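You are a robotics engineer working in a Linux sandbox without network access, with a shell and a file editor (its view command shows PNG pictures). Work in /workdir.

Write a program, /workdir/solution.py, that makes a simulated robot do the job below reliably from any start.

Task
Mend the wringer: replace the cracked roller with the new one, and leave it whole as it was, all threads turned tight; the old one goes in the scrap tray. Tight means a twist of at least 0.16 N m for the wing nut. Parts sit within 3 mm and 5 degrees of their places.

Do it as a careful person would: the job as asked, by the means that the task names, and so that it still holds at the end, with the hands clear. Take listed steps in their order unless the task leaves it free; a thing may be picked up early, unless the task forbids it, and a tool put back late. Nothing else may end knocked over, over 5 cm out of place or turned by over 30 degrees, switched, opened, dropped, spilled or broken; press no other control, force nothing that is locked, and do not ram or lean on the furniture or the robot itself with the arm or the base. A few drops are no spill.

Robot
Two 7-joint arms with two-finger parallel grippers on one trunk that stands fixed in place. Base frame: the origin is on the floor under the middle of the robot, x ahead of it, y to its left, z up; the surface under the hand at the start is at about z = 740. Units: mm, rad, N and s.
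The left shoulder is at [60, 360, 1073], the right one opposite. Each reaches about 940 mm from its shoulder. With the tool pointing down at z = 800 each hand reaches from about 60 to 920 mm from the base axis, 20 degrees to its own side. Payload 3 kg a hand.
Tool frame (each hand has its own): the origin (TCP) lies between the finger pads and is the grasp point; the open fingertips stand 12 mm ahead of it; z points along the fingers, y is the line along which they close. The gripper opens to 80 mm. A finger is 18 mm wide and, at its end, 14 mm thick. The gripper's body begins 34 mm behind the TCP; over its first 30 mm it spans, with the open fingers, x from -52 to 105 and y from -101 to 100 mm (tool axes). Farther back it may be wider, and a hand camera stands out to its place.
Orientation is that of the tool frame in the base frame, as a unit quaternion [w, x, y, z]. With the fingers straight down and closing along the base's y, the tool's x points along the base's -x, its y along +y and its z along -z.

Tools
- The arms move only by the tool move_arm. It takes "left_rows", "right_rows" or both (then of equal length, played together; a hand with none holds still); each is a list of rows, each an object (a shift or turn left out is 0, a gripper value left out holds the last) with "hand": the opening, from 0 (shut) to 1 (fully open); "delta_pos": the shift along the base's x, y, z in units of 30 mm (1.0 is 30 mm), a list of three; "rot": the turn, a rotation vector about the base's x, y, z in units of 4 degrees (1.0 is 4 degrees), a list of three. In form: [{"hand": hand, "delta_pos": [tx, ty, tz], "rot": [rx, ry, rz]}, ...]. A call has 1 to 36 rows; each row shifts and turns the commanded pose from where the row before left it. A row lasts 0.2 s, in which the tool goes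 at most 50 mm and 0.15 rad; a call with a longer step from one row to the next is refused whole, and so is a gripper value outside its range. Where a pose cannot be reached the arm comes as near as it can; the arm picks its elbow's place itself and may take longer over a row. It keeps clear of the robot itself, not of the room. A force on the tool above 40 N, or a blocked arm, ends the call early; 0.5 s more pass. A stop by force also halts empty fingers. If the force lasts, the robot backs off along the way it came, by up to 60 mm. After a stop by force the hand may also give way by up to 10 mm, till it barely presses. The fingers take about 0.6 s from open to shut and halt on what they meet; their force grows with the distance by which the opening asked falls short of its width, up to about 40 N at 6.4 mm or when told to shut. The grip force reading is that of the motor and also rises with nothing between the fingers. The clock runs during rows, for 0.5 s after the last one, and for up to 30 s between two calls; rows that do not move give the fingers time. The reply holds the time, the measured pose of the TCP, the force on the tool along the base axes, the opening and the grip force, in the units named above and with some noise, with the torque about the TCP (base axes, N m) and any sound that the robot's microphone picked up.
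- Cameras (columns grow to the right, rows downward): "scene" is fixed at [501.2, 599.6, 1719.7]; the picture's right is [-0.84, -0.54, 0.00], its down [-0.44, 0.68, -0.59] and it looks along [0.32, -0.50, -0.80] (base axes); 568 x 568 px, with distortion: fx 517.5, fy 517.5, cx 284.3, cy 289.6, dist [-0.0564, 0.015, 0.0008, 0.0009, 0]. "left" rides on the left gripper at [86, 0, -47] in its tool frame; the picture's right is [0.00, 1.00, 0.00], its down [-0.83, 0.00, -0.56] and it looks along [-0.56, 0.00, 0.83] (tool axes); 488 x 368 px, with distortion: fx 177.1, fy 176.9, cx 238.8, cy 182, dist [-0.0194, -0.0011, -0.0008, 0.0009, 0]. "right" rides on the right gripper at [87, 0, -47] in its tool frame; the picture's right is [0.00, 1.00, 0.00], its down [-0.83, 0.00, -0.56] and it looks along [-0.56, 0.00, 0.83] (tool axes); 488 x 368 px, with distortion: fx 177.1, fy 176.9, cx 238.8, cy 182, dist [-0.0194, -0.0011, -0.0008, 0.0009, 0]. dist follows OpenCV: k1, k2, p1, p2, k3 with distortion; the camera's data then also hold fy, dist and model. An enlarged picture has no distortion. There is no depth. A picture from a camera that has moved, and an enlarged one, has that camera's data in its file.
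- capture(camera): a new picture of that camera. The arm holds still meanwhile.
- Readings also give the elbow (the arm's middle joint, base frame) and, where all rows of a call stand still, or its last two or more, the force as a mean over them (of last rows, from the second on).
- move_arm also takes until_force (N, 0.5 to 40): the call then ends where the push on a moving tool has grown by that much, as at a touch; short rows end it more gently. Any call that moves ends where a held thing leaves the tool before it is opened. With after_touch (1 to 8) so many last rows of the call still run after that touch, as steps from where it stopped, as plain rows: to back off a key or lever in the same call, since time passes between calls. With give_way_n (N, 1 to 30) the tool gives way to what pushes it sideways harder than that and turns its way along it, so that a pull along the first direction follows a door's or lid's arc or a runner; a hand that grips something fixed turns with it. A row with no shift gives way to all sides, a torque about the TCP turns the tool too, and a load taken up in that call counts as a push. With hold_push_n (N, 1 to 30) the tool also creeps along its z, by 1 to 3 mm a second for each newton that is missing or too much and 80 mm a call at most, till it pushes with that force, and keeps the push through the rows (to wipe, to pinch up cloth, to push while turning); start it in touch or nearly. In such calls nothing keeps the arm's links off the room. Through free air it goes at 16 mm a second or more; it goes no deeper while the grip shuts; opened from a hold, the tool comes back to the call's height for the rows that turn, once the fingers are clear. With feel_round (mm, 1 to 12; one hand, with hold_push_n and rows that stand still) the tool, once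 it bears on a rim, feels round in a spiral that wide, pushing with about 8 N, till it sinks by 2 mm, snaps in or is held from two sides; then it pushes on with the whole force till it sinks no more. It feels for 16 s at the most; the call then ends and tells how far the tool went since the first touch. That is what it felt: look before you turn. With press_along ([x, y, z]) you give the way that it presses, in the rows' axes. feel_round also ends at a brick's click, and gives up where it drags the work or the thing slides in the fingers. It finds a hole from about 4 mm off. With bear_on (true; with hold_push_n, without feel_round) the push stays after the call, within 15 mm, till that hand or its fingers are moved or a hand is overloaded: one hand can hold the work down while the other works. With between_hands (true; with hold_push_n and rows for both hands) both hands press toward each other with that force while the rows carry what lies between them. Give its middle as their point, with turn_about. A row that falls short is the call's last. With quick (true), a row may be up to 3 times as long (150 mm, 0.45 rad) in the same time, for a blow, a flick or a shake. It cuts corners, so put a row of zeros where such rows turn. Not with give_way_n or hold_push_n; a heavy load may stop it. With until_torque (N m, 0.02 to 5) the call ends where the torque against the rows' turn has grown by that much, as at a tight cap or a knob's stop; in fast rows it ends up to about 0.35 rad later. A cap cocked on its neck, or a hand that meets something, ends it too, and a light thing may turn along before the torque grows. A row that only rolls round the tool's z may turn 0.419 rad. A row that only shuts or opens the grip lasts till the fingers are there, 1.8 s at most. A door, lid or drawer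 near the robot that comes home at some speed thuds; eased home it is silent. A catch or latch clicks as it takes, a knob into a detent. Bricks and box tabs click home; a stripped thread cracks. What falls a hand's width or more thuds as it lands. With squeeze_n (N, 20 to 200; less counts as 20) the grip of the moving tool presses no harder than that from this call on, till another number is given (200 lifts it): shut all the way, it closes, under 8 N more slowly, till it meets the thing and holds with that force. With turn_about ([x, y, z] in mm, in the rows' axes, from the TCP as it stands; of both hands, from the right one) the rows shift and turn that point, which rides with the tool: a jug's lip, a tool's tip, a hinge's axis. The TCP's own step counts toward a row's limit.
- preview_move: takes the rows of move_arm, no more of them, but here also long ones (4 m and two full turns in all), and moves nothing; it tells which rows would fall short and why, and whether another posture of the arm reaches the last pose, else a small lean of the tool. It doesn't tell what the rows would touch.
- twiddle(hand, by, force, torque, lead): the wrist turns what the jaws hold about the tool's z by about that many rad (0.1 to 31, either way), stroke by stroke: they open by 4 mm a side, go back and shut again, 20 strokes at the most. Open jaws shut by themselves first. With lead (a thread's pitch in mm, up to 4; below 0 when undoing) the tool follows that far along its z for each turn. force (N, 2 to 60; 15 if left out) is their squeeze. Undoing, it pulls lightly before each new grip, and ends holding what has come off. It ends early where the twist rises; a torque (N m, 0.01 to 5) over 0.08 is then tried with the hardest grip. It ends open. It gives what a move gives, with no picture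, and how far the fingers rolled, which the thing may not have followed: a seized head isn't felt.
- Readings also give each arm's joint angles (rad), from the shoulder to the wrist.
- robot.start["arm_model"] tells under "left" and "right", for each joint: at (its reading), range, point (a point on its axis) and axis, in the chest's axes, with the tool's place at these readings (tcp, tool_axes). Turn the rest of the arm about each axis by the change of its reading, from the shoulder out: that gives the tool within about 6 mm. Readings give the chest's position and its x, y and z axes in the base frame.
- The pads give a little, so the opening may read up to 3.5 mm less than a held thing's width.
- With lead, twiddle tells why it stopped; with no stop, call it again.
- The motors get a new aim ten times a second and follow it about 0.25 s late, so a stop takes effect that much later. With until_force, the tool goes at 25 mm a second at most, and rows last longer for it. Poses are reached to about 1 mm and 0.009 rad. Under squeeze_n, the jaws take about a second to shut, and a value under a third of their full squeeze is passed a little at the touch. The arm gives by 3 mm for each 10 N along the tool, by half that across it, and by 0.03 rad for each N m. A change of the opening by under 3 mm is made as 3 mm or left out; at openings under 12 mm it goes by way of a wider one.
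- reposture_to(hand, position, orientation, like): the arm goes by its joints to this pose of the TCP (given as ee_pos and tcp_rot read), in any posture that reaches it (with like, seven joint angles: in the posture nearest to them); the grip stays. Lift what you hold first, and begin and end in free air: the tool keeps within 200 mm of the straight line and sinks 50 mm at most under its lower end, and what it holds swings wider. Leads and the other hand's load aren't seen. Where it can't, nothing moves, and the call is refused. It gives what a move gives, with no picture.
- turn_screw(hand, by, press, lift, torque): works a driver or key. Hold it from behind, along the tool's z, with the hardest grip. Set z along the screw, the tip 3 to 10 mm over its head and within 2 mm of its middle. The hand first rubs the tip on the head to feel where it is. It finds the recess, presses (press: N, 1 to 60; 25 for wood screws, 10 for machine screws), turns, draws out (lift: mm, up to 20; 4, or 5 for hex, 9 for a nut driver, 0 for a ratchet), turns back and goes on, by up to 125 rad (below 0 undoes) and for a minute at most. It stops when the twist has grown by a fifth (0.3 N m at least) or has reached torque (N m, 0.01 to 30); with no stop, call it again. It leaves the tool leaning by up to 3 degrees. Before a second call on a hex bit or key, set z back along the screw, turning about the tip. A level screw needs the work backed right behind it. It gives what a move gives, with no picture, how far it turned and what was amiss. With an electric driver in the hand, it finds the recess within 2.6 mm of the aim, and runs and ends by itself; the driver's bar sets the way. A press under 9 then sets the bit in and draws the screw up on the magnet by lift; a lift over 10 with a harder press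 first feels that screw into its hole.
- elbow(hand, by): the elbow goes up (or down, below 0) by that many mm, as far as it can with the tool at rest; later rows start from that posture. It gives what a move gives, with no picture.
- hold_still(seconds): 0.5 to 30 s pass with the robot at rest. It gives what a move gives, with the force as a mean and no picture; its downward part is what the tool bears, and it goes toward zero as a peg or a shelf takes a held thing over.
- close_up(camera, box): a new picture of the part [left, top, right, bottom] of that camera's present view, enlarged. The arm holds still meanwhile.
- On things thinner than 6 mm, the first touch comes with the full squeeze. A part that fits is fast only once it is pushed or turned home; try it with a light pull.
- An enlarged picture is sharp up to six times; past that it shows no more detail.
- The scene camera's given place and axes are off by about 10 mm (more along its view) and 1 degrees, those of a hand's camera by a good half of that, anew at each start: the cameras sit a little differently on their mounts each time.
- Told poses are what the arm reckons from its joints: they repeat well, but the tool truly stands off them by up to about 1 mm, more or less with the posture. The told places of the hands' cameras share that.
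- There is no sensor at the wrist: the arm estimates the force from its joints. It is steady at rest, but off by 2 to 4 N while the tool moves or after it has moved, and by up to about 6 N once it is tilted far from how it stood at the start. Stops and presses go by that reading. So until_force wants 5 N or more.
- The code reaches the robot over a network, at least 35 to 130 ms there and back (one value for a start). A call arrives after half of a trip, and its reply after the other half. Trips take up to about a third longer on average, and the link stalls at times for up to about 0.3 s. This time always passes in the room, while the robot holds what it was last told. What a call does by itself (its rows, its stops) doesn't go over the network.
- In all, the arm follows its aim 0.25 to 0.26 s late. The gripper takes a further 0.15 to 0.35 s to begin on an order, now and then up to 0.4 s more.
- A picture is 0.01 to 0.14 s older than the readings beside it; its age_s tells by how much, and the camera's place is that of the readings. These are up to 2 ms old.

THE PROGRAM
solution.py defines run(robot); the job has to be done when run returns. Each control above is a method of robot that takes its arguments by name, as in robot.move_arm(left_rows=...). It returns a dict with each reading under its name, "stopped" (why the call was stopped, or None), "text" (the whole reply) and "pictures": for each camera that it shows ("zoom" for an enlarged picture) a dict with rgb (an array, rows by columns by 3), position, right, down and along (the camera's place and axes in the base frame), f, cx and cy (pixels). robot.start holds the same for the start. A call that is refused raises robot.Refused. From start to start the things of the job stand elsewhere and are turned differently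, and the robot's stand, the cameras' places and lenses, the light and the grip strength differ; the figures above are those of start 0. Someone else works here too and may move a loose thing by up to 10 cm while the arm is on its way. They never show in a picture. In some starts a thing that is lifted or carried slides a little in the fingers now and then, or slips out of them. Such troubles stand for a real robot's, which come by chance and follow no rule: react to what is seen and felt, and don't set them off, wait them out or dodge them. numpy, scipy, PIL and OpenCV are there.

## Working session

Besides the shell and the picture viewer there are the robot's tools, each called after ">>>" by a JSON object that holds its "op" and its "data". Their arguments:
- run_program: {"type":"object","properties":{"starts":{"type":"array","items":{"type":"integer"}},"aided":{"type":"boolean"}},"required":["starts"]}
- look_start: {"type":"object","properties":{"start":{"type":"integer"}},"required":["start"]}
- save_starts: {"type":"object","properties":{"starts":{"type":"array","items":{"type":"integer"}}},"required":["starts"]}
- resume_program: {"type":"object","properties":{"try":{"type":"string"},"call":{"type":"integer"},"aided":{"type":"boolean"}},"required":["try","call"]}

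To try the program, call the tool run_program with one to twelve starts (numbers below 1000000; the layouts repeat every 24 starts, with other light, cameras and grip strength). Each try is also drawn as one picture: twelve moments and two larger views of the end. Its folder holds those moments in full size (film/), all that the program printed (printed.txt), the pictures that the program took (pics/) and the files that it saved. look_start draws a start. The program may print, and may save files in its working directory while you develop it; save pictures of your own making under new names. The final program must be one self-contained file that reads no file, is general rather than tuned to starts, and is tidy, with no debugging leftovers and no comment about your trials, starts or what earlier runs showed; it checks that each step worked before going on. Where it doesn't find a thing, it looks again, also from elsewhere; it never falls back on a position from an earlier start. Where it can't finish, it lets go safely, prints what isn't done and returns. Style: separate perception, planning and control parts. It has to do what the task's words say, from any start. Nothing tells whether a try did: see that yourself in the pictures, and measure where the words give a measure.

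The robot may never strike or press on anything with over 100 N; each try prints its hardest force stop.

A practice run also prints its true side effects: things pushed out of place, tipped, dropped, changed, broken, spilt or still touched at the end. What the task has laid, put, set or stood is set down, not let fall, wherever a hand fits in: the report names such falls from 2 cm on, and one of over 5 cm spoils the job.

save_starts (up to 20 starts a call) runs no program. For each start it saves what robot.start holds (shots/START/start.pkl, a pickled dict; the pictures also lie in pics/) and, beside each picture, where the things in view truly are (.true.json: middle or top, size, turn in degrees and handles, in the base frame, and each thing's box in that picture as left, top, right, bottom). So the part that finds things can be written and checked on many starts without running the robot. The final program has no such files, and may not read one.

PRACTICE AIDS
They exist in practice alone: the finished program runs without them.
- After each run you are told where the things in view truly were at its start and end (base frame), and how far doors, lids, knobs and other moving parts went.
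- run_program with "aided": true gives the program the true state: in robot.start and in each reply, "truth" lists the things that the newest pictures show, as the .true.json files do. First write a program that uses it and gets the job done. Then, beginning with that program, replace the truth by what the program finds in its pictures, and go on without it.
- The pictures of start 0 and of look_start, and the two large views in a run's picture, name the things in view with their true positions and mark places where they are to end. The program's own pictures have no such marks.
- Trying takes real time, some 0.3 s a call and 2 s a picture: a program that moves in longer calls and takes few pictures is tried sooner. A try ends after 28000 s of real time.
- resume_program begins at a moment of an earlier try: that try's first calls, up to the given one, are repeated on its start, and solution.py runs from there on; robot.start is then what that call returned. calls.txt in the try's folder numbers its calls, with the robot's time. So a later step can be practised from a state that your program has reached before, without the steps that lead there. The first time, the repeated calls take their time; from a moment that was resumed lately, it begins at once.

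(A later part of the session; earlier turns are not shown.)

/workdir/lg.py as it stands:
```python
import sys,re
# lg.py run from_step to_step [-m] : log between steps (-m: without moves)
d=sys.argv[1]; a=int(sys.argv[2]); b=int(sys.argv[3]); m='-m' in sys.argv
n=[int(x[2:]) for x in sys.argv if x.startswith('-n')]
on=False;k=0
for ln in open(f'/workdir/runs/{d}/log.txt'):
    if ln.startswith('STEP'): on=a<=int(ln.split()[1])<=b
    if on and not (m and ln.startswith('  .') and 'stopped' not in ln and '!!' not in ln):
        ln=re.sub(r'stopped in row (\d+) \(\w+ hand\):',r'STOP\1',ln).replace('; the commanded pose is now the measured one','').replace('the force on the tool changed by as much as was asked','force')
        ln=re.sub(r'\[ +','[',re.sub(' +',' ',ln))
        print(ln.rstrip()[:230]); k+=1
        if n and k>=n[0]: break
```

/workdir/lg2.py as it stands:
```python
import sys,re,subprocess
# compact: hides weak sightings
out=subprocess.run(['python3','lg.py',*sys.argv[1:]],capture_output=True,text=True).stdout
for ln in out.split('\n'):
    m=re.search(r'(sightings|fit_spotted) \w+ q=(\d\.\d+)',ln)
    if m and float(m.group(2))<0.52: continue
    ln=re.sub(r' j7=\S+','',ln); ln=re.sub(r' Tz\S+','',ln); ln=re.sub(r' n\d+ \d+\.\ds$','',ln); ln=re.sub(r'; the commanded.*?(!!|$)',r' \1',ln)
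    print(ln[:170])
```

```bash
cd /workdir; python3 lg2.py 026_start25 6 6 | sed -n '/DRILL/,$p' | head -60; echo; python3 lg2.py 026_start30 5 5 | sed -n '/DRILL/,$p' | head -24
```

```text
DRILL drop new roller [670.8 85.4 959.5|83.5 p0.2 r0.2]
 .320 t611 l n6 [682.1 52.8 959.1] y-95.1 F[-0.3 1.5 1.2] g59.5 !!heard: thud
 .321 t612 l n1 [682.2 52.8 959.3] y-95.2 F[-0.1 1.5 1.1] g0.0
Setback (fit the new roller): the new roller slipped out of the fingers.
 .322 t614 l n1 [682.2 52.8 959.3] y-95.2 F[-0.2 1.4 1. ] g54.5
 .323 t615 l n5 [682.1 52.6 1004.5] y-95.2 F[-1. 1.2 0.3] g54.5
 .325 t619 l n16 [622.2 62. 990.1] y0.1 F[0.1 1. 1.2] g54.5
 fit77 sightings roller q=0.56 [535.0 -186.7 767.5|89.7 p4.5 r0.9] from [527.2 -180.0 762.0|101.1 p0.0 r0.0]
 fit78 sightings roller q=0.54 [739.9 3.9 844.4|90.9 p1.0 r-0.3] from [719.9 0.4 844.0|90.0 p-0.0 r0.0]
 fit79 sightings roller q=0.54 [739.9 3.9 844.4|90.9 p1.0 r-0.3] from [719.9 0.4 844.0|90.0 p-0.0 r0.0]
 .333 t624 l n14 [668.1 141.2 1026.3] y-80.0 F[-0.5 0.7 0.9] g54.5
 fit82 sightings roller q=0.58 [545.0 -100.1 762.4|89.5 p1.0 r0.1] from [543.2 -100.0 762.0|86.6 p0.0 r0.0]
 fit84 sightings roller q=0.72 [714.2 12.6 838.7|89.7 p-1.0 r0.1] from [719.9 0.4 844.0|90.0 p-0.0 r0.0]
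 fit85 sightings roller q=0.72 [714.2 12.6 838.7|89.7 p-1.0 r0.1] from [719.9 0.4 844.0|90.0 p-0.0 r0.0]
 .341 t629 l n13 [653.1 21.2 1040.5] y-9.9 F[-0.3 -0.2 1.5] g54.5
 fit86 verify roller q=1.00 [721.0 -0.4 799.0|90.1 p0.2 r-4.5] from [714.2 12.6 838.7|89.7 p-1.0 r0.1]
 .343 t632 l n1 [653.1 21.2 1040.6] y-9.9 F[-0.2 -0.2 1.6] g66.5
 .344 t635 l n14 [721.1 -25.1 869.7] y-90.0 F[-0.5 0.4 0.8] g66.5
 fit87 confirm roller q=1.00 [720.6 -0.3 799.1|90.1 p0.2 r0.0] from [721.0 -0.4 799.0|90.1 p0.2 r0.0]
 .346 t637 l n4 [721. -24.7 832.6] y-90.0 F[1.1 -0.1 1.1] g66.5
 .347 t639 l n9 [721. -24.7 799.9] y-90.0 F[1. 0.3 0.8] g66.5
 .348 t641 l n1 [720.3 -24.9 799.8] y-90.0 F[-1.6 0.3 1.6] g43.7
 .349 t642 l n20 [720.2 -24.9 799.8] y-90.0 F[0.6 -0.2 1. ] g43.7 STOP5 force 
 .350 t644 l n1 [721.6 -24.4 800.4] y-90.0 F[0.5 0.4 -0.1] g65.8
Setback (fit the new roller): the new roller is stuck.
 .351 t645 l n4 [721.5 -24.5 845.2] y-90.0 F[-0.7 0.5 1. ] g65.8
 .352 t649 l n17 [559.9 400.3 1090. ] y0.1 F[-0.5 0.4 0.6] g65.8
 .354 t653 r n14 [650.6 1.3 986.2] y0.1 F[0.7 0. 0.4] g55.4
 fit92 sightings roller q=0.59 [689.6 -0.2 840.6|90.0 p-0.0 r-0.0] from [719.9 0.4 844.0|90.0 p-0.0 r0.0]
 fit93 sightings roller q=0.59 [689.6 -0.2 840.6|90.0 p-0.0 r-0.0] from [719.9 0.4 844.0|90.0 p-0.0 r0.0]
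 .362 t658 r n13 [664.2 -64.1 1038.6] y70.1 F[-1.1 0.8 0. ] g55.4
 fit94 verify roller q=0.45 [689.1 -0.5 841.4|90.0 p-0.0 r2.5] from [689.6 -0.2 840.6|90.0 p-0.0 r-0.0]
 .365 t660 r n5 [706.3 -67. 986.8] y80.2 F[0.8 0.3 -0.2] g55.4
 fit97 sightings roller q=0.72 [727.9 -58.7 761.3|90.2 p0.9 r0.0] from [724.2 -60.3 762.0|72.2 p0.0 r0.0]
 fit98 sightings roller q=0.68 [550.4 -93.4 762.4|91.5 p-2.6 r0.3] from [548.2 -84.3 762.0|86.6 p0.0 r0.0]
 fit99 sightings roller q=0.75 [719.2 -11.7 846.5|89.7 p-2.5 r0.0] from [719.9 0.4 844.0|90.0 p-0.0 r0.0]
 fit100 sightings roller q=0.75 [719.2 -11.7 846.5|89.7 p-2.5 r0.0] from [719.9 0.4 844.0|90.0 p-0.0 r0.0]
 .373 t665 r n13 [651.8 -21.4 1044.8] y10.2 F[0.6 -1.1 -0.5] g55.4
 fit101 verify roller q=0.39 [719.1 -11.8 846.7|89.6 p-2.5 r-0.7] from [719.2 -11.7 846.5|89.7 p-2.5 r0.0]
 .376 t669 r n12 [711.6 -147.9 993.1] y80.3 F[0.9 -0.2 0.1] g55.4
 fit102 verify roller q=0.60 [738.4 -58.3 770.9|89.7 p-0.9 r-0.8] from [727.9 -58.7 761.3|90.2 p0.9 r0.0]
Setback (fit the new roller): no hand can take the new roller as it lies.
 .379 t684 r n14 [669.7 -57.4 986.5] y-0.1 F[-0.1 0.1 0.1] g55.4
 fit107 sightings roller q=0.63 [695.2 5.8 838.1|90.5 p0.8 r-0.1] from [719.9 0.4 844.0|90.0 p-0.0 r0.0]
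 fit108 sightings roller q=0.63 [695.2 5.8 838.1|90.5 p0.8 r-0.1] from [719.9 0.4 844.0|90.0 p-0.0 r0.0]
 .387 t689 r n13 [670.1 -58.4 1035.8] y69.9 F[0.6 0.4 -0.8] g55.4
 fit109 verify roller q=0.45 [696.2 5.5 836.5|91.4 p2.2 r-1.5] from [695.2 5.8 838.1|90.5 p0.8 r-0.1]
 .390 t692 r n6 [725.3 -126.5 986.6] y79.9 F[-0.1 1.6 0.5] g55.4
 fit110 sightings roller q=0.71 [543.9 -125.1 750.9|89.2 p2.0 r-0.6] from [558.4 -138.3 762.0|86.6 p0.0 r0.0]
 fit114 sightings roller q=0.57 [723.3 4.6 857.4|90.1 p-1.4 r0.5] from [719.9 0.4 844.0|90.0 p-0.0 r0.0]
 fit115 sightings roller q=0.57 [723.3 4.6 857.4|90.1 p-1.4 r0.5] from [719.9 0.4 844.0|90.0 p-0.0 r0.0]
 .398 t697 r n13 [475.9 -135. 948.5] y9.9 F[0.9 0.9 0.9] g55.4
 fit116 verify roller q=0.53 [543.6 -124.8 750.0|90.4 p0.2 r-1.5] from [543.9 -125.1 750.9|89.2 p2.0 r-0.6]
 .400 t700 r n11 [559.9 -399.9 1089.9] y0.2 F[0.1 0.9 0.4] g55.4
 .402 t702 l n7 [618.1 327.8 990. ] y0.2 F[-0.6 0.7 1.2] g65.8
 fit117 sightings roller q=0.54 [1061.6 344.8 763.1|82.8 p-3.2 r-0.0] from [1031.9 338.4 762.0|79.4 p0.0 r0.0]
 .409 t706 l n7 [560.2 400. 1090.3] y0.1 F[0.8 -1.4 0. ] g65.8
 .411 t709 r n14 [666.5 -396.1 986.7] y80.0 F[-0.1 1. 1.8] g55.4
 .418 t714 r n14 [559.5 -399.7 1090.4] y-0.0 F[0.5 0.5 -1. ] g55.4
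 .420 t718 l n13 [617.7 -0.3 989.9] y-0.1 F[-0.1 0.7 1.7] g65.8

DRILL drop cracked roller [817.5 -355.9 832.3|170.2 p0.5 r-0.2]
 .251 t455 r n6 [803.9 -332.6 824.4] y171.9 F[-1.4 -2.7 1.5] g59.3 !!heard: thud, thud
 .252 t457 r n1 [803.8 -332.2 824.6] y171.9 F[-1.1 -2.1 1.1] g0.0 !!heard: thud, thud, thud
Setback (put the cracked roller in the scrap tray): the cracked roller slipped out of the fingers.
 .253 t458 l n1 [560.1 399.3 1090.3] y-0.1 F[-0.7 -0.9 1.1] g54.1
 .254 t459 r n1 [803.8 -332.2 824.6] y171.9 F[-1.1 -2.2 1.1] g53.8
 .255 t461 r n5 [803.7 -332.6 868.9] y171.9 F[-0.7 -1.1 0.4] g53.8
 .257 t467 r n26 [751.2 -335.2 963.5] y-0.1 F[-1.1 -1.1 0.9] g53.8
 .264 t471 r n14 [805.2 -398.8 963.5] y80.2 F[-0.6 -1.4 0.6] g53.8
 .270 t476 r n14 [559.6 -399.8 1090.7] y0.3 F[0.6 -1.1 0.9] g53.8
 .272 t478 l n7 [663.4 382.8 975.9] y0.0 F[-0.9 0.2 0.7] g54.1
 fit60 sightings roller q=0.58 [738.9 17.8 764.7|90.7 p1.1 r-0.1] from [737.8 19.8 762.1|93.9 p0.0 r0.0]
 fit62 sightings roller q=0.57 [806.3 544.3 755.0|147.6 p-3.2 r0.5] from [801.8 543.8 762.1|129.9 p0.0 r0.0]
 .279 t482 l n13 [718.9 79.6 951.7] y-70.0 F[-0.5 0.5 0.1] g54.1
 fit63 verify roller q=0.50 [740.1 12.2 762.9|91.6 p2.5 r-3.2] from [738.9 17.8 764.7|90.7 p1.1 r-0.1]
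 .281 t486 l n13 [559.9 399.5 1090. ] y-0.1 F[0.3 -0.9 -0.9] g54.1
 .283 t490 r n14 [718.2 -344.8 963.4] y79.9 F[-0.2 -1.7 -0.5] g53.8
 .289 t494 r n14 [560.1 -400. 1091.4] y-0.2 F[-0.1 -1.3 1.2] g53.8
 .291 t498 l n13 [663. 52.3 975.7] y0.2 F[-1.1 -0.9 1.5] g54.1
 fit68 sightings roller q=0.58 [784.6 -268.0 766.9|179.2 p-3.4 r-0.1] from [781.8 -262.2 762.1|173.3 p0.0 r0.0]
 .298 t502 l n15 [719.9 -82.7 976.1] y-69.9 F[-1.3 0.5 0.4] g54.1
 fit72 verify roller q=0.45 [779.2 -263.8 770.0|-176.9 p-6.7 r1.1] from [784.6 -268.0 766.9|179.2 p-3.4 r-0.1]
 .300 t507 l n16 [560.1 399.6 1090.1] y0.2 F[-1.3 -2.5 1.5] g54.1
 .302 t510 r n14 [805.5 -398.8 962.5] y80.1 F[0. -1.5 -0.2] g53.8
```

```bash
cd /workdir; python3 lg2.py 026_start31 6 6 | sed -n '/DRILL/,$p' | head -70
```

```text
DRILL drop new roller [657.8 109.5 958.9|139.7 p-0.0 r-1.6]
 .262 t458 l n6 [674.5 79.2 959.6] y-47.5 F[-2.6 -3.6 -1.8] g59.4 !!heard: thud, thud, thud
 .263 t459 l n1 [674.5 79.2 960. ] y-47.5 F[0.4 -2.9 -1.4] g0.0
Setback (fit the new roller): the new roller slipped out of the fingers.
 .264 t460 l n1 [674.5 79.2 960. ] y-47.5 F[0.3 -3. -1.4] g54.3
 .265 t462 l n5 [672.8 77.4 1005.4] y-47.5 F[0.3 -2.1 -1.2] g54.3
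 .267 t464 l n10 [583.1 81.8 1013.5] y0.1 F[-0.2 -2.6 -1.7] g54.3
 fit55 sightings roller q=0.59 [685.2 -48.1 839.9|90.7 p0.8 r-0.2] from [720.3 -51.3 844.8|89.9 p-0.1 r-0.1]
 fit56 sightings roller q=0.59 [685.2 -48.1 839.9|90.7 p0.8 r-0.2] from [720.3 -51.3 844.8|89.9 p-0.1 r-0.1]
 .275 t469 l n13 [657.4 10.9 1028.7] y-69.8 F[0.5 -0.8 -2.8] g54.3
 fit57 verify roller q=0.52 [685.1 -48.5 840.1|89.9 p-0.0 r-0.7] from [685.2 -48.1 839.9|90.7 p0.8 r-0.2]
 .278 t471 l n8 [642.7 190.5 1058.8] y-79.9 F[0.6 -2.1 -1.2] g54.3
 fit62 sightings roller q=0.74 [712.0 -47.0 838.2|89.4 p-1.4 r-0.4] from [720.3 -51.3 844.8|89.9 p-0.1 r-0.1]
 fit63 sightings roller q=0.74 [712.0 -47.0 838.2|89.4 p-1.4 r-0.4] from [720.3 -51.3 844.8|89.9 p-0.1 r-0.1]
 .286 t476 l n13 [646.2 -42.5 1026.9] y-10.0 F[-0.4 -2.4 -0.2] g54.3
 fit64 verify roller q=0.93 [719.3 -47.6 802.2|89.5 p-0.7 r1.9] from [712.0 -47.0 838.2|89.4 p-1.4 r-0.4]
 .288 t481 l n14 [559.5 400.3 1089.8] y-0.1 F[-1.3 -2.5 -2.1] g54.3
 .289 t482 r n1 [559.2 -400.4 1089.6] y-0.1 F[0.8 0.7 -1.4] g66.4
 .290 t486 r n16 [719.4 -22.5 873.2] y89.7 F[0.9 -0.4 -1.1] g66.4
 fit65 confirm roller q=1.00 [720.7 -47.6 802.3|90.1 p-0.2 r0.0] from [719.3 -47.6 802.2|89.5 p-0.7 r0.0]
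 .292 t487 r n4 [720.7 -24.3 835.1] y90.2 F[0.3 0.1 -0.2] g66.4
 .293 t490 r n8 [720.6 -24. 803.4] y90.1 F[0.4 -0.1 0.6] g66.4
 .294 t491 r n1 [720.6 -23.9 803.5] y90.1 F[0.5 -0.1 0.5] g43.8
 .295 t493 r n20 [720.6 -23.9 803.5] y90.1 F[2. 0.8 0.5] g43.8 STOP5 force 
 .296 t494 r n1 [720.6 -23.9 804.8] y90.1 F[0.9 -0.3 -0.9] g65.8
Setback (fit the new roller): the new roller is stuck.
 .297 t495 r n5 [720.7 -24.3 848.9] y90.1 F[-0.4 0.8 -1.9] g65.8
 .299 t499 r n16 [655.6 -43.6 970.9] y0.1 F[0.1 0.6 -2. ] g65.8
 fit70 sightings roller q=0.61 [689.5 -40.1 843.5|89.5 p-0.8 r-0.3] from [720.3 -51.3 844.8|89.9 p-0.1 r-0.1]
 fit71 sightings roller q=0.61 [689.5 -40.1 843.5|89.5 p-0.8 r-0.3] from [720.3 -51.3 844.8|89.9 p-0.1 r-0.1]
 .307 t504 r n13 [664.8 -97.1 1025.5] y70.2 F[0.8 0.3 -1.4] g65.8
 fit72 verify roller q=0.45 [689.4 -41.0 843.5|89.9 p-0.2 r-0.4] from [689.5 -40.1 843.5|89.5 p-0.8 r-0.3]
 .310 t506 r n5 [705. -110.8 970.8] y80.1 F[-0.6 0.7 -0.4] g65.8
 fit77 sightings roller q=0.76 [719.6 -62.3 845.5|89.9 p-2.1 r0.0] from [720.3 -51.3 844.8|89.9 p-0.1 r-0.1]
 fit78 sightings roller q=0.76 [719.6 -62.3 845.5|89.9 p-2.1 r0.0] from [720.3 -51.3 844.8|89.9 p-0.1 r-0.1]
 .318 t510 r n13 [657.7 -69. 1027.7] y10.2 F[1.1 -1. -1.3] g65.8
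 fit79 verify roller q=0.42 [719.6 -62.1 845.3|89.9 p-2.1 r-1.6] from [719.6 -62.3 845.5|89.9 p-2.1 r0.0]
 .320 t513 r n12 [559.7 -400.1 1091. ] y-0.2 F[0. 1.2 -2.3] g65.8
 .322 t516 l n8 [614.5 271.6 977.6] y-0.0 F[0.2 -2.4 -0.5] g54.3
 fit80 sightings roller q=0.58 [1065.9 322.7 764.9|100.1 p-1.3 r0.1] from [1040.5 334.6 762.8|93.9 p0.0 r0.0]
 .329 t519 l n8 [559.8 400. 1089.3] y-0.1 F[-0.3 -1.8 -0.7] g54.3
 .331 t522 r n14 [664.4 -445.4 971.5] y79.8 F[1.4 1.7 -1.2] g65.8
 fit89 sightings roller q=0.69 [315.7 -420.2 763.2|90.5 p-0.5 r-0.1] from [324.5 -413.4 762.8|93.9 p0.0 r0.0]
 fit92 verify roller q=0.70 [315.7 -419.4 763.2|89.4 p0.4 r-0.2] from [315.7 -420.2 763.2|90.5 p-0.5 r-0.1]
 .338 t530 r n14 [560. -399.8 1089.7] y-0.0 F[1.5 0.5 -1.2] g65.8
 .339 t530 l n1 [560. 400. 1089.3] y-0.1 F[0.5 -3.5 -1.7] g66.4
 .340 t538 l n36 [315.3 -387.9 833.6] y89.3 F[0.2 -4.5 -2.4] g66.4
 .341 t539 l n2 [315.5 -387.6 833.9] y89.5 F[0.5 -4.8 -2.2] g66.4
 fit93 confirm roller q=0.66 [313.3 -407.8 759.0|89.8 p-0.0 r0.8] from [315.7 -419.4 763.5|89.4 p0.4 r0.0]
 .343 t543 l n4 [313.2 -387.2 829.7] y89.5 F[0. -4. -0.6] g66.4
 fit94 confirm roller q=0.70 [310.9 -406.1 754.6|89.9 p0.0 r0.1] from [313.3 -407.8 759.0|89.8 p-0.0 r0.0]
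 .345 t545 l n4 [310.6 -390.3 787.3] y90.0 F[0. -1.5 -1.7] g66.4
 .346 t548 l n10 [310.3 -394.3 750. ] y90.0 F[-0.3 -1.8 -1.4] g66.4
 .347 t549 l n1 [310.3 -394.2 750. ] y90.0 F[-0.4 -1.8 -1.3] g0.0
Setback (fit the new roller): the fingers missed the new roller.
 .348 t550 l n1 [310.3 -394.2 750. ] y90.0 F[-0.5 -1.8 -1.3] g54.3
 .349 t552 l n5 [311. -390. 795.2] y90.0 F[0.7 -1.9 0. ] g54.3
 .350 t560 l n36 [559.2 401.1 1089.1] y0.5 F[-0.1 -0.9 -1.3] g54.3
 .351 t560 l n2 [559.2 401.3 1088.9] y0.2 F[0.3 -0.7 -1.5] g54.3
 .353 t564 r n12 [211.4 -400.9 1227.2] y0.1 F[1.1 0.6 -1.4] g65.8
 .360 t569 r n20 [375.2 -596.7 1084.9] y109.9 F[0. 1.3 -0.5] g65.8
 .366 t575 r n19 [560.9 -399.8 1091.5] y0.0 F[0. 0.3 -0.8] g65.8
 .368 t577 l n8 [613.9 272.8 978. ] y0.0 F[1.2 -3.2 -0.4] g54.3
 fit104 sightings roller q=0.54 [1067.3 322.5 764.0|96.6 p-3.2 r0.0] from [1040.5 326.6 762.8|93.9 p0.0 r0.0]
 .374 t580 l n8 [559.2 400.4 1089.4] y-0.1 F[0.6 -2.3 -4. ] g54.3
 .376 t583 r n14 [665.3 -445.1 971.3] y79.8 F[-1. 0.7 -0.7] g65.8
 fit108 sightings roller q=0.69 [310.8 -417.9 759.3|91.0 p-0.8 r0.2] from [320.5 -413.4 762.8|93.9 p0.0 r0.0]
 fit111 verify roller q=0.72 [310.5 -419.1 759.0|90.2 p-0.2 r0.2] from [310.8 -417.9 759.3|91.0 p-0.8 r0.2]
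 .382 t590 r n14 [560.5 -400.2 1090.2] y-0.1 F[1. -0.5 -2.5] g65.8
 .383 t592 l n1 [559.5 400.3 1089.3] y-0.1 F[0.9 -1.3 -1.9] g66.4
```

```bash
cd /workdir; python3 lg2.py 026_start33 2 2 | tail -n +38 | head -48; echo; python3 lg2.py 026_start30 2 2 | grep -B7 -A22 Setback | cut -c1-150
```

```text
 .160 t270 r n1 [719.8 -183.7 930.8] y-30.3 F[1.6 -0.3 -0.5] g53.9
 .161 t271 r n1 [719.7 -183.9 930.7] y-30.3 F[1. -0.9 -0.4] g16.1
 .162 t274 r n8 [720.3 -184.1 931.2] y149.8 F[0.6 1.7 0.8] g16.1
 .163 t275 r n1 [720.3 -184. 931.3] y149.8 F[0.6 1.7 0.8] g53.9
 .164 t277 r n8 [720.1 -183.9 931.2] y-30.6 F[-0.5 -0.3 0.4] g53.9
 .165 t278 r n1 [720. -183.4 931.2] y-30.1 F[0.5 0.6 0.5] g53.9
 .166 t279 r n1 [719.8 -183.8 930.9] y-30.1 F[-0.6 -0.6 0.8] g16.1
 .167 t282 r n8 [720. -184.1 931.7] y149.9 F[1.2 -1.3 1.1] g16.1
 .168 t283 r n1 [720. -184. 931.8] y149.9 F[0.9 -0.9 1.1] g53.9
 .169 t285 r n8 [719.9 -184.1 930.9] y-30.9 F[1.1 -0.6 0.1] g53.9
 .170 t286 r n1 [719.9 -183.9 931.2] y-30.3 F[0.5 -0.7 0.5] g53.9
 .171 t287 r n1 [719.9 -183.9 931.2] y-30.3 F[0.5 -0.8 0.4] g16.1
 .172 t289 r n8 [719.8 -183.9 931.8] y150.0 F[-1.3 0.4 0.9] g16.1
 .173 t291 r n1 [719.8 -183.9 931.9] y150.0 F[-1.2 0.9 0.9] g53.9
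 .174 t293 r n8 [720.1 -183.9 931.7] y-30.5 F[1.7 -0.4 -0.4] g53.9
 .175 t294 r n1 [720. -183.7 931.6] y-30.1 F[0. -0.6 -0.8] g53.9
 .176 t295 r n1 [719.7 -184. 930.8] y-30.0 F[-1.1 -0.8 1.8] g16.1
 .177 t298 r n8 [720.1 -184.2 931.4] y149.7 F[0.9 -1.9 -0.5] g16.1
 .178 t299 r n2 [720.1 -184.2 931.4] y149.7 F[1.9 -1. -10.4] g16.1
 .179 t300 r n1 [720.1 -184.2 931.4] y149.6 F[-0.9 -2. -0.4] g16.1
 .180 t301 r n1 [720.3 -184.2 931.8] y149.6 F[1.9 -0.7 0.7] g53.9
 .181 t303 r n8 [720. -184.4 931.2] y-30.5 F[2.1 0.6 -1.1] g53.9
 .182 t304 r n1 [720.1 -184. 931.5] y-30.0 F[0.7 -0.6 -0.5] g53.9
 .183 t305 r n1 [720. -184.2 931.5] y-30.0 F[0. -0.9 -0.6] g16.1
 .184 t307 r n8 [720.2 -184. 932.1] y149.7 F[2.2 0.3 1.2] g16.1
 .185 t308 r n2 [720.2 -184. 932.1] y149.7 F[3.5 1. -8.6] g16.1
 .186 t309 r n1 [720.2 -184. 932.1] y149.7 F[0.9 0.1 1.2] g16.1
 .187 t310 r n1 [720.3 -184. 932.2] y149.7 F[1.8 -1.5 0.5] g53.9
 .188 t312 r n8 [720.6 -184.1 932.1] y-30.4 F[0.9 0.1 -0.2] g53.9
 .189 t313 r n1 [720.2 -184.2 931.7] y-30.1 F[2. -1.1 0.5] g53.9
 .190 t314 r n1 [720.2 -184.4 931.7] y-30.1 F[1.7 -1.2 0.3] g16.1
 .191 t317 r n8 [720. -183.8 932.3] y150.0 F[-1.1 -2.5 -1.8] g16.1
 .192 t318 r n2 [719.8 -183.8 936. ] y149.7 F[1.6 -2.4 -1.6] g16.1
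 .193 t319 r n3 [719.8 -183.3 961.1] y149.7 F[-1.3 1. -1. ] g0.0 STOP3 the held thing left the tool
Setback (take off the right wing nut): the right wing nut slipped out of the fingers.
 .194 t320 l n1 [559.4 400. 1089.9] y0.2 F[2.3 2. 0.4] g54.2
 .195 t321 r n1 [719.7 -183.3 961. ] y149.7 F[-1.3 1.1 -1. ] g53.5
 .196 t323 r n5 [719.3 -182.9 1006.1] y149.7 F[0.6 -1.9 0.8] g53.5
 .198 t328 r n23 [645.9 -179.7 983.5] y0.1 F[1.3 1.5 -0.4] g53.5
 fit39 sightings nut q=0.57 [695.6 -353.0 750.0|72.3 p-14.1 r75.9] from [722.2 -342.0 749.0|160.0 p0.0 r90.0]
 fit41 sightings nut q=0.54 [759.2 -337.1 750.5|178.4 p0.9 r-0.4] from [760.2 -344.0 751.0|40.0 p0.0 r0.0]
 fit43 sightings nut q=0.56 [755.8 -333.1 749.1|-169.2 p-20.9 r52.8] from [760.2 -344.0 747.7|40.0 p0.0 r58.0]
 fit44 sightings nut q=1.00 [723.9 -184.1 931.3|136.1 p-0.4 r-0.2] from [720.2 -180.0 925.0|60.0 p0.0 r0.0]
 fit47 sightings nut q=1.00 [723.9 -184.2 931.4|136.3 p-0.4 r-0.3] from [720.2 -184.9 926.2|89.9 p-0.1 r-0.0]
 .207 t348 r n13 [710.7 -201.5 1041.5] y70.1 F[-1.1 0.4 -0.2] g53.5
 fit49 verify nut q=0.87 [720.4 -184.2 933.6|137.8 p0.8 r0.2] from [723.9 -184.2 931.4|136.3 p-0.4 r-0.3]
 .209 t352 r n14 [721.2 -185.2 984.4] y149.6 F[2. -2.4 2.4] g53.5
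 .211 t354 r n8 [720.9 -185.2 984.1] y-30.6 F[0.8 -2.2 0.7] g53.5

 .191 t317 r n1 [770.6 -84.6 931. ] y-23.9 F[-0.2 -1.1 0.3] g54.1
 .192 t318 r n1 [770.5 -84.6 931. ] y-23.9 F[-0.1 -1. 0.4] g16.1
 .193 t321 r n8 [769.8 -84.3 933. ] y156.3 F[-3.2 1.1 1.1] g16.1
 .194 t322 r n2 [770.4 -84.9 936.1] y156.1 F[-1.2 -0.7 -0.2] g16.1
 .195 t323 r n3 [770.2 -84.7 961.2] y156.1 F[-0.3 -0.7 -0.1] g16.1
 fit32 inspect_grip nut q=0.95 [768.6 -84.4 960.7|-44.6 p-0.7 r-0.1] from [770.9 -85.2 961.4|-21.8 p-0.4 r0.0]
 .197 t337 r n26 [715.7 -430.2 853.4] y7.7 F[-0.3 -0.3 0.4] g0.0 STOP20 the held thing left the tool !!heard: thud
Setback (take off the right wing nut): the right wing nut slipped out of the fingers.
 .198 t339 l n1 [560.2 399.5 1089.7] y0.1 F[-0.8 -1.8 0.8] g54.3
 .199 t340 r n1 [715.8 -429.9 853.7] y7.7 F[0. -0.5 0.4] g53.6
 .200 t341 r n4 [715.8 -430.1 898. ] y7.7 F[-0.1 -1.3 1.2] g53.6
 .202 t343 r n6 [652. -430. 963.1] y-0.1 F[-0.3 -0.7 0.4] g53.6
 fit34 sightings nut q=0.56 [689.9 -466.3 751.2|-98.8 p-6.3 r83.7] from [691.9 -473.8 749.1|60.0 p0.0 r90.0]
 fit35 sightings nut q=0.81 [695.6 -467.6 743.5|-96.4 p-1.4 r59.3] from [691.9 -473.8 747.8|60.0 p0.0 r58.0]
 .207 t353 r n13 [686.1 -498. 867.8] y70.0 F[-0.7 -0.7 1.1] g53.6
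 fit39 verify nut q=0.87 [693.7 -467.1 747.1|-97.2 p0.2 r57.2] from [695.6 -467.6 743.5|-96.4 p-1.4 r59.3]
 done [693.7 -467.1 747.9|-97.2 p0.2 r57.2] truth [([710.0, 515.0, 751.0], -135.0, 0), ([694.0, -467.0, 748.0], -97.0, 122)]
```

```bash
cd /workdir; python3 lg2.py 026_start26 7 7 | sed -n '/DRILL/,$p' | head -34; echo; python3 lg2.py 026_start32 7 7 | head -60
```

```text
DRILL drop bearing yoke [770.1 50.2 966.5|89.6 p0.3 r-0.3]
 .413 t718 l n6 [769.5 49. 957.6] y-90.3 F[-0.7 -1. -1.7] g38.0
 .414 t719 l n1 [769.6 49. 957.5] y-90.3 F[-0.9 -0.8 -1.8] g0.0
Setback (fit the bearing yoke): the bearing yoke slipped out of the fingers.
 .415 t720 l n1 [769.6 49. 957.5] y-90.3 F[-0.9 -0.8 -1.9] g53.6
 .416 t722 l n4 [769.2 48.9 1002.2] y-90.3 F[0.8 -1.6 -2.8] g53.6
 .418 t726 l n16 [703. 56. 973.2] y-0.2 F[0.3 -2. -0.2] g53.6
 fit119 sightings yoke q=0.55 [753.0 -239.6 762.9|-174.3 p-0.5 r2.0] from [763.7 -268.1 763.6|172.0 p0.0 r0.0]
 fit120 sightings yoke q=0.64 [756.4 -260.6 751.1|-174.3 p-0.0 r88.6] from [763.7 -268.1 753.6|172.0 p0.0 r90.0]
 fit121 sightings yoke q=0.54 [755.9 -270.8 764.0|-173.0 p-1.2 r0.3] from [763.7 -268.1 763.6|172.0 p0.0 r0.0]
 fit131 sightings yoke q=0.99 [769.3 50.0 874.9|89.6 p-0.4 r-2.8] from [770.0 49.6 875.6|89.9 p0.0 r-0.1]
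 fit132 sightings yoke q=0.99 [769.3 50.0 874.9|89.6 p-0.4 r-2.8] from [770.0 49.6 875.6|89.9 p0.0 r-0.1]
 .426 t732 l n13 [752.7 115.3 1062.6] y-70.0 F[-1.2 -0.9 -1.2] g53.6
 fit133 verify yoke q=0.86 [769.9 49.6 875.3|90.0 p-0.0 r-5.1] from [769.3 50.0 874.9|89.6 p-0.4 r-2.8]
 .428 t736 l n1 [752. 115.9 1062.8] y-70.0 F[-0.2 -2.9 -2.3] g43.7
 .429 t738 l n7 [762.4 49.8 959.2] y-90.1 F[-0.1 0.1 -1.4] g43.7
 fit134 confirm yoke q=0.96 [769.9 49.5 875.8|90.0 p0.4 r-5.2] from [769.9 49.6 875.3|90.0 p-0.0 r-5.1]
 .431 t739 l n4 [765.8 49. 921.6] y-90.0 F[-1.6 -0.7 0.3] g43.7
 .432 t742 l n9 [768. 49.4 890.4] y-90.0 F[1.2 -1.8 -0.7] g43.7
 .433 t744 l n1 [768.6 49.1 890.7] y-90.1 F[1.8 -1.8 -0.4] g22.1
 .434 t745 l n12 [768.3 47.9 897.3] y-90.1 F[6.3 -5.2 -5.4] g22.1 STOP7 force 
 .435 t747 l n1 [768.3 48. 897.2] y-90.1 F[-0.6 -0.3 -2.5] g43.9
Setback (fit the bearing yoke): the bearing yoke is stuck.
 .436 t749 l n1 [768.3 48. 897.2] y-90.1 F[-0.4 -0.6 -2.4] g54.1
 .437 t750 l n4 [764.8 48.6 942.9] y-90.1 F[1.8 -2.4 -1. ] g54.1
 .439 t754 l n16 [702.5 55.2 974.4] y-0.4 F[0.9 -0.7 -2.6] g54.1
 fit135 sightings yoke q=0.59 [756.2 -242.4 759.6|-174.3 p-0.5 r1.0] from [763.5 -268.7 763.6|172.0 p0.0 r0.0]
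 fit136 sightings yoke q=0.58 [756.0 -260.3 751.5|-173.9 p-0.2 r89.3] from [763.5 -268.7 753.6|172.0 p0.0 r90.0]
 fit137 sightings yoke q=0.56 [755.0 -273.3 761.9|-175.2 p0.7 r-0.1] from [763.5 -268.7 763.6|172.0 p0.0 r0.0]
 fit147 sightings yoke q=0.99 [768.9 51.1 874.8|89.5 p-0.6 r-2.8] from [770.0 49.6 875.6|89.9 p0.0 r-0.1]
 fit148 sightings yoke q=0.99 [768.9 51.1 874.8|89.5 p-0.6 r-2.8] from [770.0 49.6 875.6|89.9 p0.0 r-0.1]
 .447 t760 l n13 [751.7 117.1 1062.4] y-70.4 F[-0.9 0.8 -2.2] g54.1
 fit149 verify yoke q=0.85 [769.6 50.3 875.1|90.0 p0.0 r-4.7] from [768.9 51.1 874.8|89.5 p-0.6 r-2.8]
 .449 t764 l n1 [751.6 117. 1062.4] y-70.4 F[-1.1 0.8 -1.9] g43.9

STEP 7 fit the bearing yoke call 396 t=652.6
 .397 t682 l n16 [560.2 399.9 1089.9] y0.0 F[1.3 -1.3 2.8] g54.9
 .398 t683 r n1 [714.1 -229.1 1011.8] y85.1 F[-2.2 2.3 -3.4] g38.1
 .399 t688 r n23 [546. 34.8 805.8] y169.8 F[1.1 -0.1 -3.3] g38.1
 fit92 confirm yoke q=0.93 [624.4 139.2 753.3|79.8 p0.4 r89.2] from [623.3 138.2 752.4|79.7 p0.1 r89.0]
 .401 t690 r n4 [573. 31.3 778.7] y169.7 F[1. 0.6 -0.8] g38.1
 .402 t692 r n9 [590. 28.8 755.7] y169.6 F[2.9 0.9 -1.4] g38.4 STOP9 force 
 .403 t693 r n2 [594.8 27.4 756.9] y169.7 F[1.8 0.3 -3. ] g38.1
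 .404 t694 r n1 [594.7 27.3 756.9] y169.7 F[2.1 0.6 -2.7] g16.0
 .405 t696 r n7 [595. 26.8 781.4] y169.7 F[1.7 -0.5 -2.9] g16.0
 fit93 inspect_grip yoke q=0.98 [625.8 138.9 779.7|79.6 p1.3 r88.4] from [624.4 139.6 777.8|79.9 p0.5 r89.2]
 .407 t710 r n36 [595. -560.7 861. ] y120.1 F[-0.4 0.2 -1.1] g16.0
DRILL drop bearing yoke [699.1 -511.0 856.9|30.2 p0.2 r89.8]
 .408 t712 r n6 [595.3 -560.7 836.3] y120.2 F[2. -0.7 0.7] g31.9
 .409 t713 r n1 [595.3 -560.8 836.1] y120.0 F[2. -0.7 0.7] g0.0
Setback (fit the bearing yoke): the bearing yoke slipped out of the fingers.
 .410 t714 r n1 [595.3 -560.8 836.2] y120.0 F[2. -0.7 0.6] g54.3
 .411 t716 r n4 [579.9 -535.4 869.9] y120.0 F[1.5 -0.6 0. ] g54.3
 .413 t721 r n23 [630. -516.9 969.8] y-0.1 F[-2.1 0.5 -1.7] g54.3
 fit95 sightings yoke q=0.57 [674.9 -349.1 751.9|9.2 p3.6 r86.4] from [681.0 -331.7 751.7|0.0 p0.0 r90.0]
 fit96 sightings yoke q=0.55 [671.5 -358.1 762.0|8.6 p5.3 r0.2] from [681.0 -331.7 761.7|0.0 p0.0 r0.0]
 fit97 sightings yoke q=0.64 [690.1 -496.9 760.7|56.4 p-0.1 r-2.4] from [690.5 -495.1 761.7|56.0 p0.0 r0.0]
 fit99 sightings yoke q=0.91 [697.1 -504.0 760.9|56.8 p1.1 r1.3] from [690.5 -495.1 761.7|56.0 p0.0 r0.0]
 .420 t727 r n13 [689. -541. 955.7] y69.9 F[-1.1 -2.2 -1.6] g54.3
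 fit106 verify yoke q=0.87 [696.8 -503.7 762.2|56.4 p0.0 r0.5] from [697.1 -504.0 760.9|56.8 p1.1 r1.3]
 .422 t747 r n1 [688.9 -541. 955.7] y69.8 F[-1.1 -2.2 -1.6] g38.4
 .423 t752 r n22 [590.3 -571.1 834. ] y-33.7 F[3. -0.3 -0.5] g38.4
 fit107 confirm yoke q=0.84 [699.3 -504.9 762.5|57.5 p0.5 r0.7] from [696.8 -503.7 761.8|56.4 p0.0 r0.5]
 .425 t754 r n4 [612.8 -587. 802.5] y-32.4 F[1.4 -2. -2.1] g38.4
 .426 t756 r n9 [629.2 -597.1 773.2] y-32.4 F[1.5 -0.7 -1.8] g38.4
 .427 t757 r n1 [629.1 -597.2 773.3] y-32.4 F[1.4 -0.9 -2.7] g16.0
 .428 t759 r n7 [629.1 -597.2 798.1] y-32.4 F[1.3 -0.1 -1.3] g16.0
 fit108 inspect_grip yoke q=0.87 [697.5 -504.8 788.2|56.3 p-0.0 r-4.9] from [699.1 -506.0 787.4|57.5 p0.4 r0.7]
 .430 t768 r n18 [606.1 -578.7 794.2] y-59.6 F[-2.3 2.9 -1.8] g16.0
 fit109 inspect_grip yoke q=0.78 [698.5 -509.7 787.0|30.7 p-0.7 r-79.7] from [698.6 -510.3 783.7|30.5 p-0.0 r-85.9]
 .432 t770 r n2 [606.1 -578.7 794. ] y-60.0 F[-1.8 3.5 -3.5] g16.0
 .433 t773 r n11 [606.4 -578.1 760.5] y-59.9 F[-2.1 -0.4 -3.2] g16.0 STOP11 force 
 .434 t774 r n1 [606.4 -578.2 760.6] y-60.0 F[-1.9 0.1 -2.6] g28.0
 .435 t775 r n6 [633. -624.8 805. ] y-60.0 F[-3.5 1.7 -4.6] g28.0
 .437 t779 r n16 [630.5 -515.4 970.5] y0.1 F[-3.7 0.8 -2.1] g28.0
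 fit111 sightings yoke q=0.53 [675.4 -350.5 754.4|8.8 p4.4 r85.4] from [681.8 -331.2 751.7|0.0 p0.0 r90.0]
 fit112 sightings yoke q=0.55 [671.0 -358.5 762.9|-170.6 p-3.6 r0.1] from [681.8 -331.2 761.7|0.0 p0.0 r0.0]
 fit113 sightings yoke q=0.64 [691.9 -497.5 760.4|30.0 p0.7 r1.6] from [691.3 -494.6 761.7|32.0 p0.0 r0.0]
 fit114 sightings yoke q=0.87 [700.2 -511.8 752.6|-150.1 p-0.2 r89.6] from [691.3 -494.6 751.7|32.0 p0.0 r90.0]
 fit115 sightings yoke q=0.77 [693.4 -500.0 758.1|30.1 p1.0 r-1.1] from [691.3 -494.6 761.7|32.0 p0.0 r0.0]
 .444 t786 r n13 [693.3 -548.2 947.5] y70.2 F[-2.4 -0.3 -1.2] g28.0
 fit122 verify yoke q=0.88 [700.3 -512.1 751.7|-150.2 p-0.4 r89.3] from [700.2 -511.8 752.6|-150.1 p-0.2 r89.6]
 .446 t794 r n1 [693.2 -548.2 947.5] y70.1 F[-2.4 -0.3 -1.1] g38.1
 .447 t800 r n25 [585.1 -541.4 827.1] y-60.1 F[0. 0. 0.4] g38.1
 fit123 confirm yoke q=0.87 [702.1 -514.3 752.2|-150.1 p-0.2 r88.9] from [700.3 -512.1 752.8|-150.2 p-0.4 r89.3]
 .449 t802 r n4 [596. -560.2 793.2] y-60.1 F[1. 1.2 -2.1] g38.1
 .450 t804 r n9 [603.8 -575. 762.2] y-60.1 F[0.7 -1. 0.1] g38.1
 .451 t805 r n1 [603.8 -575. 762.1] y-60.1 F[0.2 -1.7 0.4] g16.0
 .452 t807 r n7 [604.3 -574.7 786.9] y-60.1 F[0.5 0. -1.7] g16.0
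 fit124 inspect_grip yoke q=0.98 [703.0 -516.3 776.3|-151.4 p0.0 r85.4] from [702.0 -514.7 777.2|-150.1 p-0.2 r89.0]
 .454 t817 r n36 [576.1 -75.6 900.1] y121.3 F[0.7 0.5 -2.2] g16.0
 .455 t821 r n16 [567. 85.2 791.8] y179.7 F[1.1 -0.1 -3.9] g16.0
 fit125 inspect_grip yoke q=0.89 [576.9 -28.7 793.5|89.9 p1.6 r11.0] from [578.0 -28.6 793.4|89.9 p-0.0 r11.1]
 .457 t823 r n2 [568.2 85.1 792.3] y-179.8 F[2.5 0.6 -3. ] g16.0
 .458 t826 r n11 [568.7 85. 760.5] y-179.8 F[2.4 0.2 -0.1] g16.0 STOP11 force 
```

```bash
cd /workdir; python3 lg.py 026_start33 2 2 | tail -n +89 | head -26| cut -c1-200; echo; python3 lg2.py 026_start32 7 7 | tail -n +61 | head -34
```

```text
 fit44 sightings nut q=1.00 [723.9 -184.1 931.3|136.1 p-0.4 r-0.2] from [720.2 -180.0 925.0|60.0 p0.0 r0.0] n6 1.1s
 fit45 sightings nut q=0.38 [733.2 -185.3 921.5|35.0 p-16.3 r73.7] from [720.2 -180.0 923.0|60.0 p0.0 r90.0] n12 1.9s
 fit46 sightings nut q=0.44 [712.5 -180.0 933.0|104.5 p19.4 r48.3] from [720.2 -180.0 921.7|60.0 p0.0 r58.0] n12 1.5s
 fit47 sightings nut q=1.00 [723.9 -184.2 931.4|136.3 p-0.4 r-0.3] from [720.2 -184.9 926.2|89.9 p-0.1 r-0.0] n3 0.5s
 fit48 sightings nut q=0.51 [725.4 -184.2 930.2|121.6 p0.6 r0.4] from [720.2 -184.9 926.2|89.9 p-0.1 r-0.0] n1 0.1s
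 .207 t348 r n13 [710.7 -201.5 1041.5] y70.1 F[-1.1 0.4 -0.2] Tz-0.25 g53.5 j7=-0.89
 fit49 verify nut q=0.87 [720.4 -184.2 933.6|137.8 p0.8 r0.2] from [723.9 -184.2 931.4|136.3 p-0.4 r-0.3] n1 0.3s
 .209 t352 r n14 [721.2 -185.2 984.4] y149.6 F[2. -2.4 2.4] Tz0.13 g53.5 j7=-2.19
 .211 t354 r n8 [720.9 -185.2 984.1] y-30.6 F[0.8 -2.2 0.7] Tz0.11 g53.5 j7=0.79
 fit50 take_hold nut q=0.98 [720.3 -184.3 933.1|137.0 p0.3 r-0.1] from [720.4 -184.2 933.6|137.8 p0.8 r0.2] n6 1.5s
 .213 t357 r n3 [720.6 -184.6 961.7] y-43.1 F[0.8 1.2 0.1] Tz-0.04 g53.5 j7=1.00
 .214 t359 r n9 [720.2 -184.7 928.5] y-43.0 F[-0.6 -2.5 3.2] Tz-0.21 g53.5 j7=1.00
 .215 t361 r n1 [720.4 -184.5 928.7] y-43.0 F[0.2 -1.1 2.4] Tz-0.21 g17.1 j7=1.00
 .216 t363 r n9 [710.9 -194.6 927.9] y49.5 F[-2.9 -2. 0.3] Tz-0.17 g12.6 j7=-0.52 STOP6 the force on the tool passed its limit at 46 N (the readings are from after the stop); the commanded pose is now
Setback (take off the right wing nut): STOP6 the force on the tool passed its limit at 46 N (the readings are from after the stop).
 .217 t365 r n1 [710.6 -193.2 928.4] y49.3 F[1.8 -0.3 1.2] Tz-0.26 g53.9 j7=-0.51
 .218 t366 r n5 [710.4 -193. 973.3] y49.3 F[2.3 0.5 -2.3] Tz0.03 g53.9 j7=-0.53
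 .219 t370 r n16 [719.9 -183.6 984.8] y149.6 F[-1. 0.7 0.4] Tz-0.13 g53.9 j7=-2.18
 .221 t372 r n8 [719.4 -183.7 985.2] y-30.6 F[2. 0.4 2.1] Tz-0.04 g53.9 j7=0.80
 fit51 take_hold nut q=0.86 [720.5 -183.8 933.4|139.7 p0.3 r-0.4] from [720.3 -184.3 933.1|137.0 p0.3 r-0.1] n6 1.5s
 .223 t375 r n3 [719.9 -183.8 962.1] y-40.2 F[1.6 -0.8 -0.3] Tz-0.07 g53.9 j7=0.96
 .224 t377 r n9 [720.3 -183.8 929.6] y-40.2 F[0.9 -1.6 2.2] Tz-0.05 g53.9 j7=0.96
 .225 t379 r n1 [720. -184.2 929.3] y-40.2 F[-1.1 -2.9 2.1] Tz-0.15 g17.1 j7=0.96
 .226 t381 r n9 [710.6 -194.5 929. ] y48.5 F[1.9 -5. -0.3] Tz-0.16 g12.6 j7=-0.49 STOP6 the force on the tool passed its limit at 46 N (the readings are from after the stop); the commanded pose is now
Setback (take off the right wing nut): STOP6 the force on the tool passed its limit at 46 N (the readings are from after the stop).
 .227 t383 r n1 [710.4 -193.8 929.5] y48.2 F[2.6 -1.9 -0.4] Tz-0.15 g54.2 j7=-0.49

 .459 t827 r n1 [568.7 85. 760.4] y-179.8 F[2.3 0. -0.5] g28.0
 .460 t828 r n6 [515.4 84.9 806.2] y179.7 F[3.3 0.8 -4.1] g28.0
 .462 t835 r n31 [510.4 -35.4 971.3] y0.0 F[-1.4 0.4 -2.9] g28.0
 fit138 sightings yoke q=0.94 [712.6 0.5 872.7|89.7 p0.2 r-0.1] from [719.6 0.6 873.7|90.0 p0.1 r0.0]
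 fit139 sightings yoke q=0.94 [712.6 0.5 872.7|89.7 p0.2 r-0.1] from [719.6 0.6 873.7|90.0 p0.1 r0.0]
 .470 t842 r n13 [693.2 -68. 1059.3] y69.8 F[-0.8 0. -2.1] g28.0
 fit140 verify yoke q=0.50 [718.8 0.1 870.2|89.8 p0.3 r-4.3] from [712.6 0.5 872.7|89.7 p0.2 r-0.1]
 .473 t845 r n7 [571.6 -99.5 971. ] y80.0 F[-1.2 0.9 -2. ] g28.0
 fit141 sightings yoke q=0.57 [602.5 -27.3 761.1|92.2 p4.2 r1.3] from [602.3 -32.7 761.7|92.0 p0.0 r0.0]
 fit142 sightings yoke q=0.92 [588.9 -28.3 752.5|91.5 p0.1 r89.7] from [602.3 -32.7 751.7|92.0 p0.0 r90.0]
 fit143 sightings yoke q=0.54 [605.3 -26.9 756.4|-87.9 p-4.7 r-0.0] from [602.3 -32.7 761.7|92.0 p0.0 r0.0]
 .481 t852 r n13 [521.3 -45.9 939.6] y10.2 F[-1.1 0.9 -2.5] g28.0
 fit155 verify yoke q=0.90 [588.9 -28.0 752.1|91.6 p0.3 r89.1] from [588.9 -28.3 752.5|91.5 p0.1 r89.7]
 .483 t878 r n1 [521.3 -45.9 939.6] y10.2 F[-1.1 0.9 -2.5] g38.1
 .484 t885 r n30 [529.3 84.2 806.5] y-178.5 F[2.5 -0.4 -2.3] g38.1
 fit156 confirm yoke q=0.87 [589.2 -28.5 753.3|91.5 p0.4 r88.8] from [588.9 -28.0 752.7|91.6 p0.3 r89.1]
 .486 t886 r n4 [554.8 84.5 779.7] y-178.6 F[1.3 -0.9 -2.4] g38.1
 .487 t889 r n8 [576.2 85.4 756.3] y-178.6 F[2.3 -0.5 -2.9] g38.1
 .488 t890 r n1 [577.1 86.1 756.2] y-178.4 F[3.8 0.5 -2.8] g16.0
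 .489 t892 r n7 [577. 85.5 781.5] y-178.6 F[0.8 -0.3 -5.8] g15.4
 fit157 inspect_grip yoke q=0.63 [585.7 -28.4 774.7|91.6 p0.1 r76.8] from [589.1 -28.2 777.2|91.5 p0.8 r88.7]
 .491 t905 r n36 [603. -531.8 941. ] y-44.4 F[-2.6 4. -2.7] g15.4
 .492 t907 r n9 [604.6 -574.3 790.5] y-60.0 F[-1.2 3. -3.8] g15.4
 fit158 inspect_grip yoke q=0.63 [700.0 -511.1 785.2|-149.8 p-0.7 r81.2] from [699.9 -511.1 785.8|-149.9 p-0.5 r81.6]
 .494 t909 r n2 [604.5 -574.5 791.4] y-60.0 F[-1.5 3.9 -4. ] g15.4
 .495 t911 r n11 [604.6 -575.2 774. ] y-60.0 F[0.1 2. -2.2] g15.4 STOP6 force 
 .496 t916 r n3 [604.1 -574.8 803.9] y-60.0 F[-2.9 2.1 -1.9] g15.4
 .497 t925 r n36 [561.2 73.8 879.2] y125.7 F[0.7 0.1 -0.8] g15.4
 .498 t928 r n11 [561.9 275.7 789.4] y179.9 F[2.3 -0.9 -2.1] g15.4
 fit159 inspect_grip yoke q=0.64 [568.1 161.7 783.7|89.8 p-0.7 r81.7] from [568.2 161.8 784.7|90.0 p-0.5 r82.1]
 .500 t929 r n2 [562.3 275.4 790.2] y179.8 F[2.5 -1. -1.8] g15.4
 .501 t931 r n10 [563.1 275.8 773.7] y-179.8 F[3.2 1.1 -2.2] g15.7 STOP7 force 
 .502 t933 r n1 [562.4 275.1 773.8] y-179.8 F[3.1 1. -3.6] g27.7
 .503 t934 r n6 [510.3 275.4 820.7] y-179.8 F[2.9 -0.7 -2.1] g27.7
```

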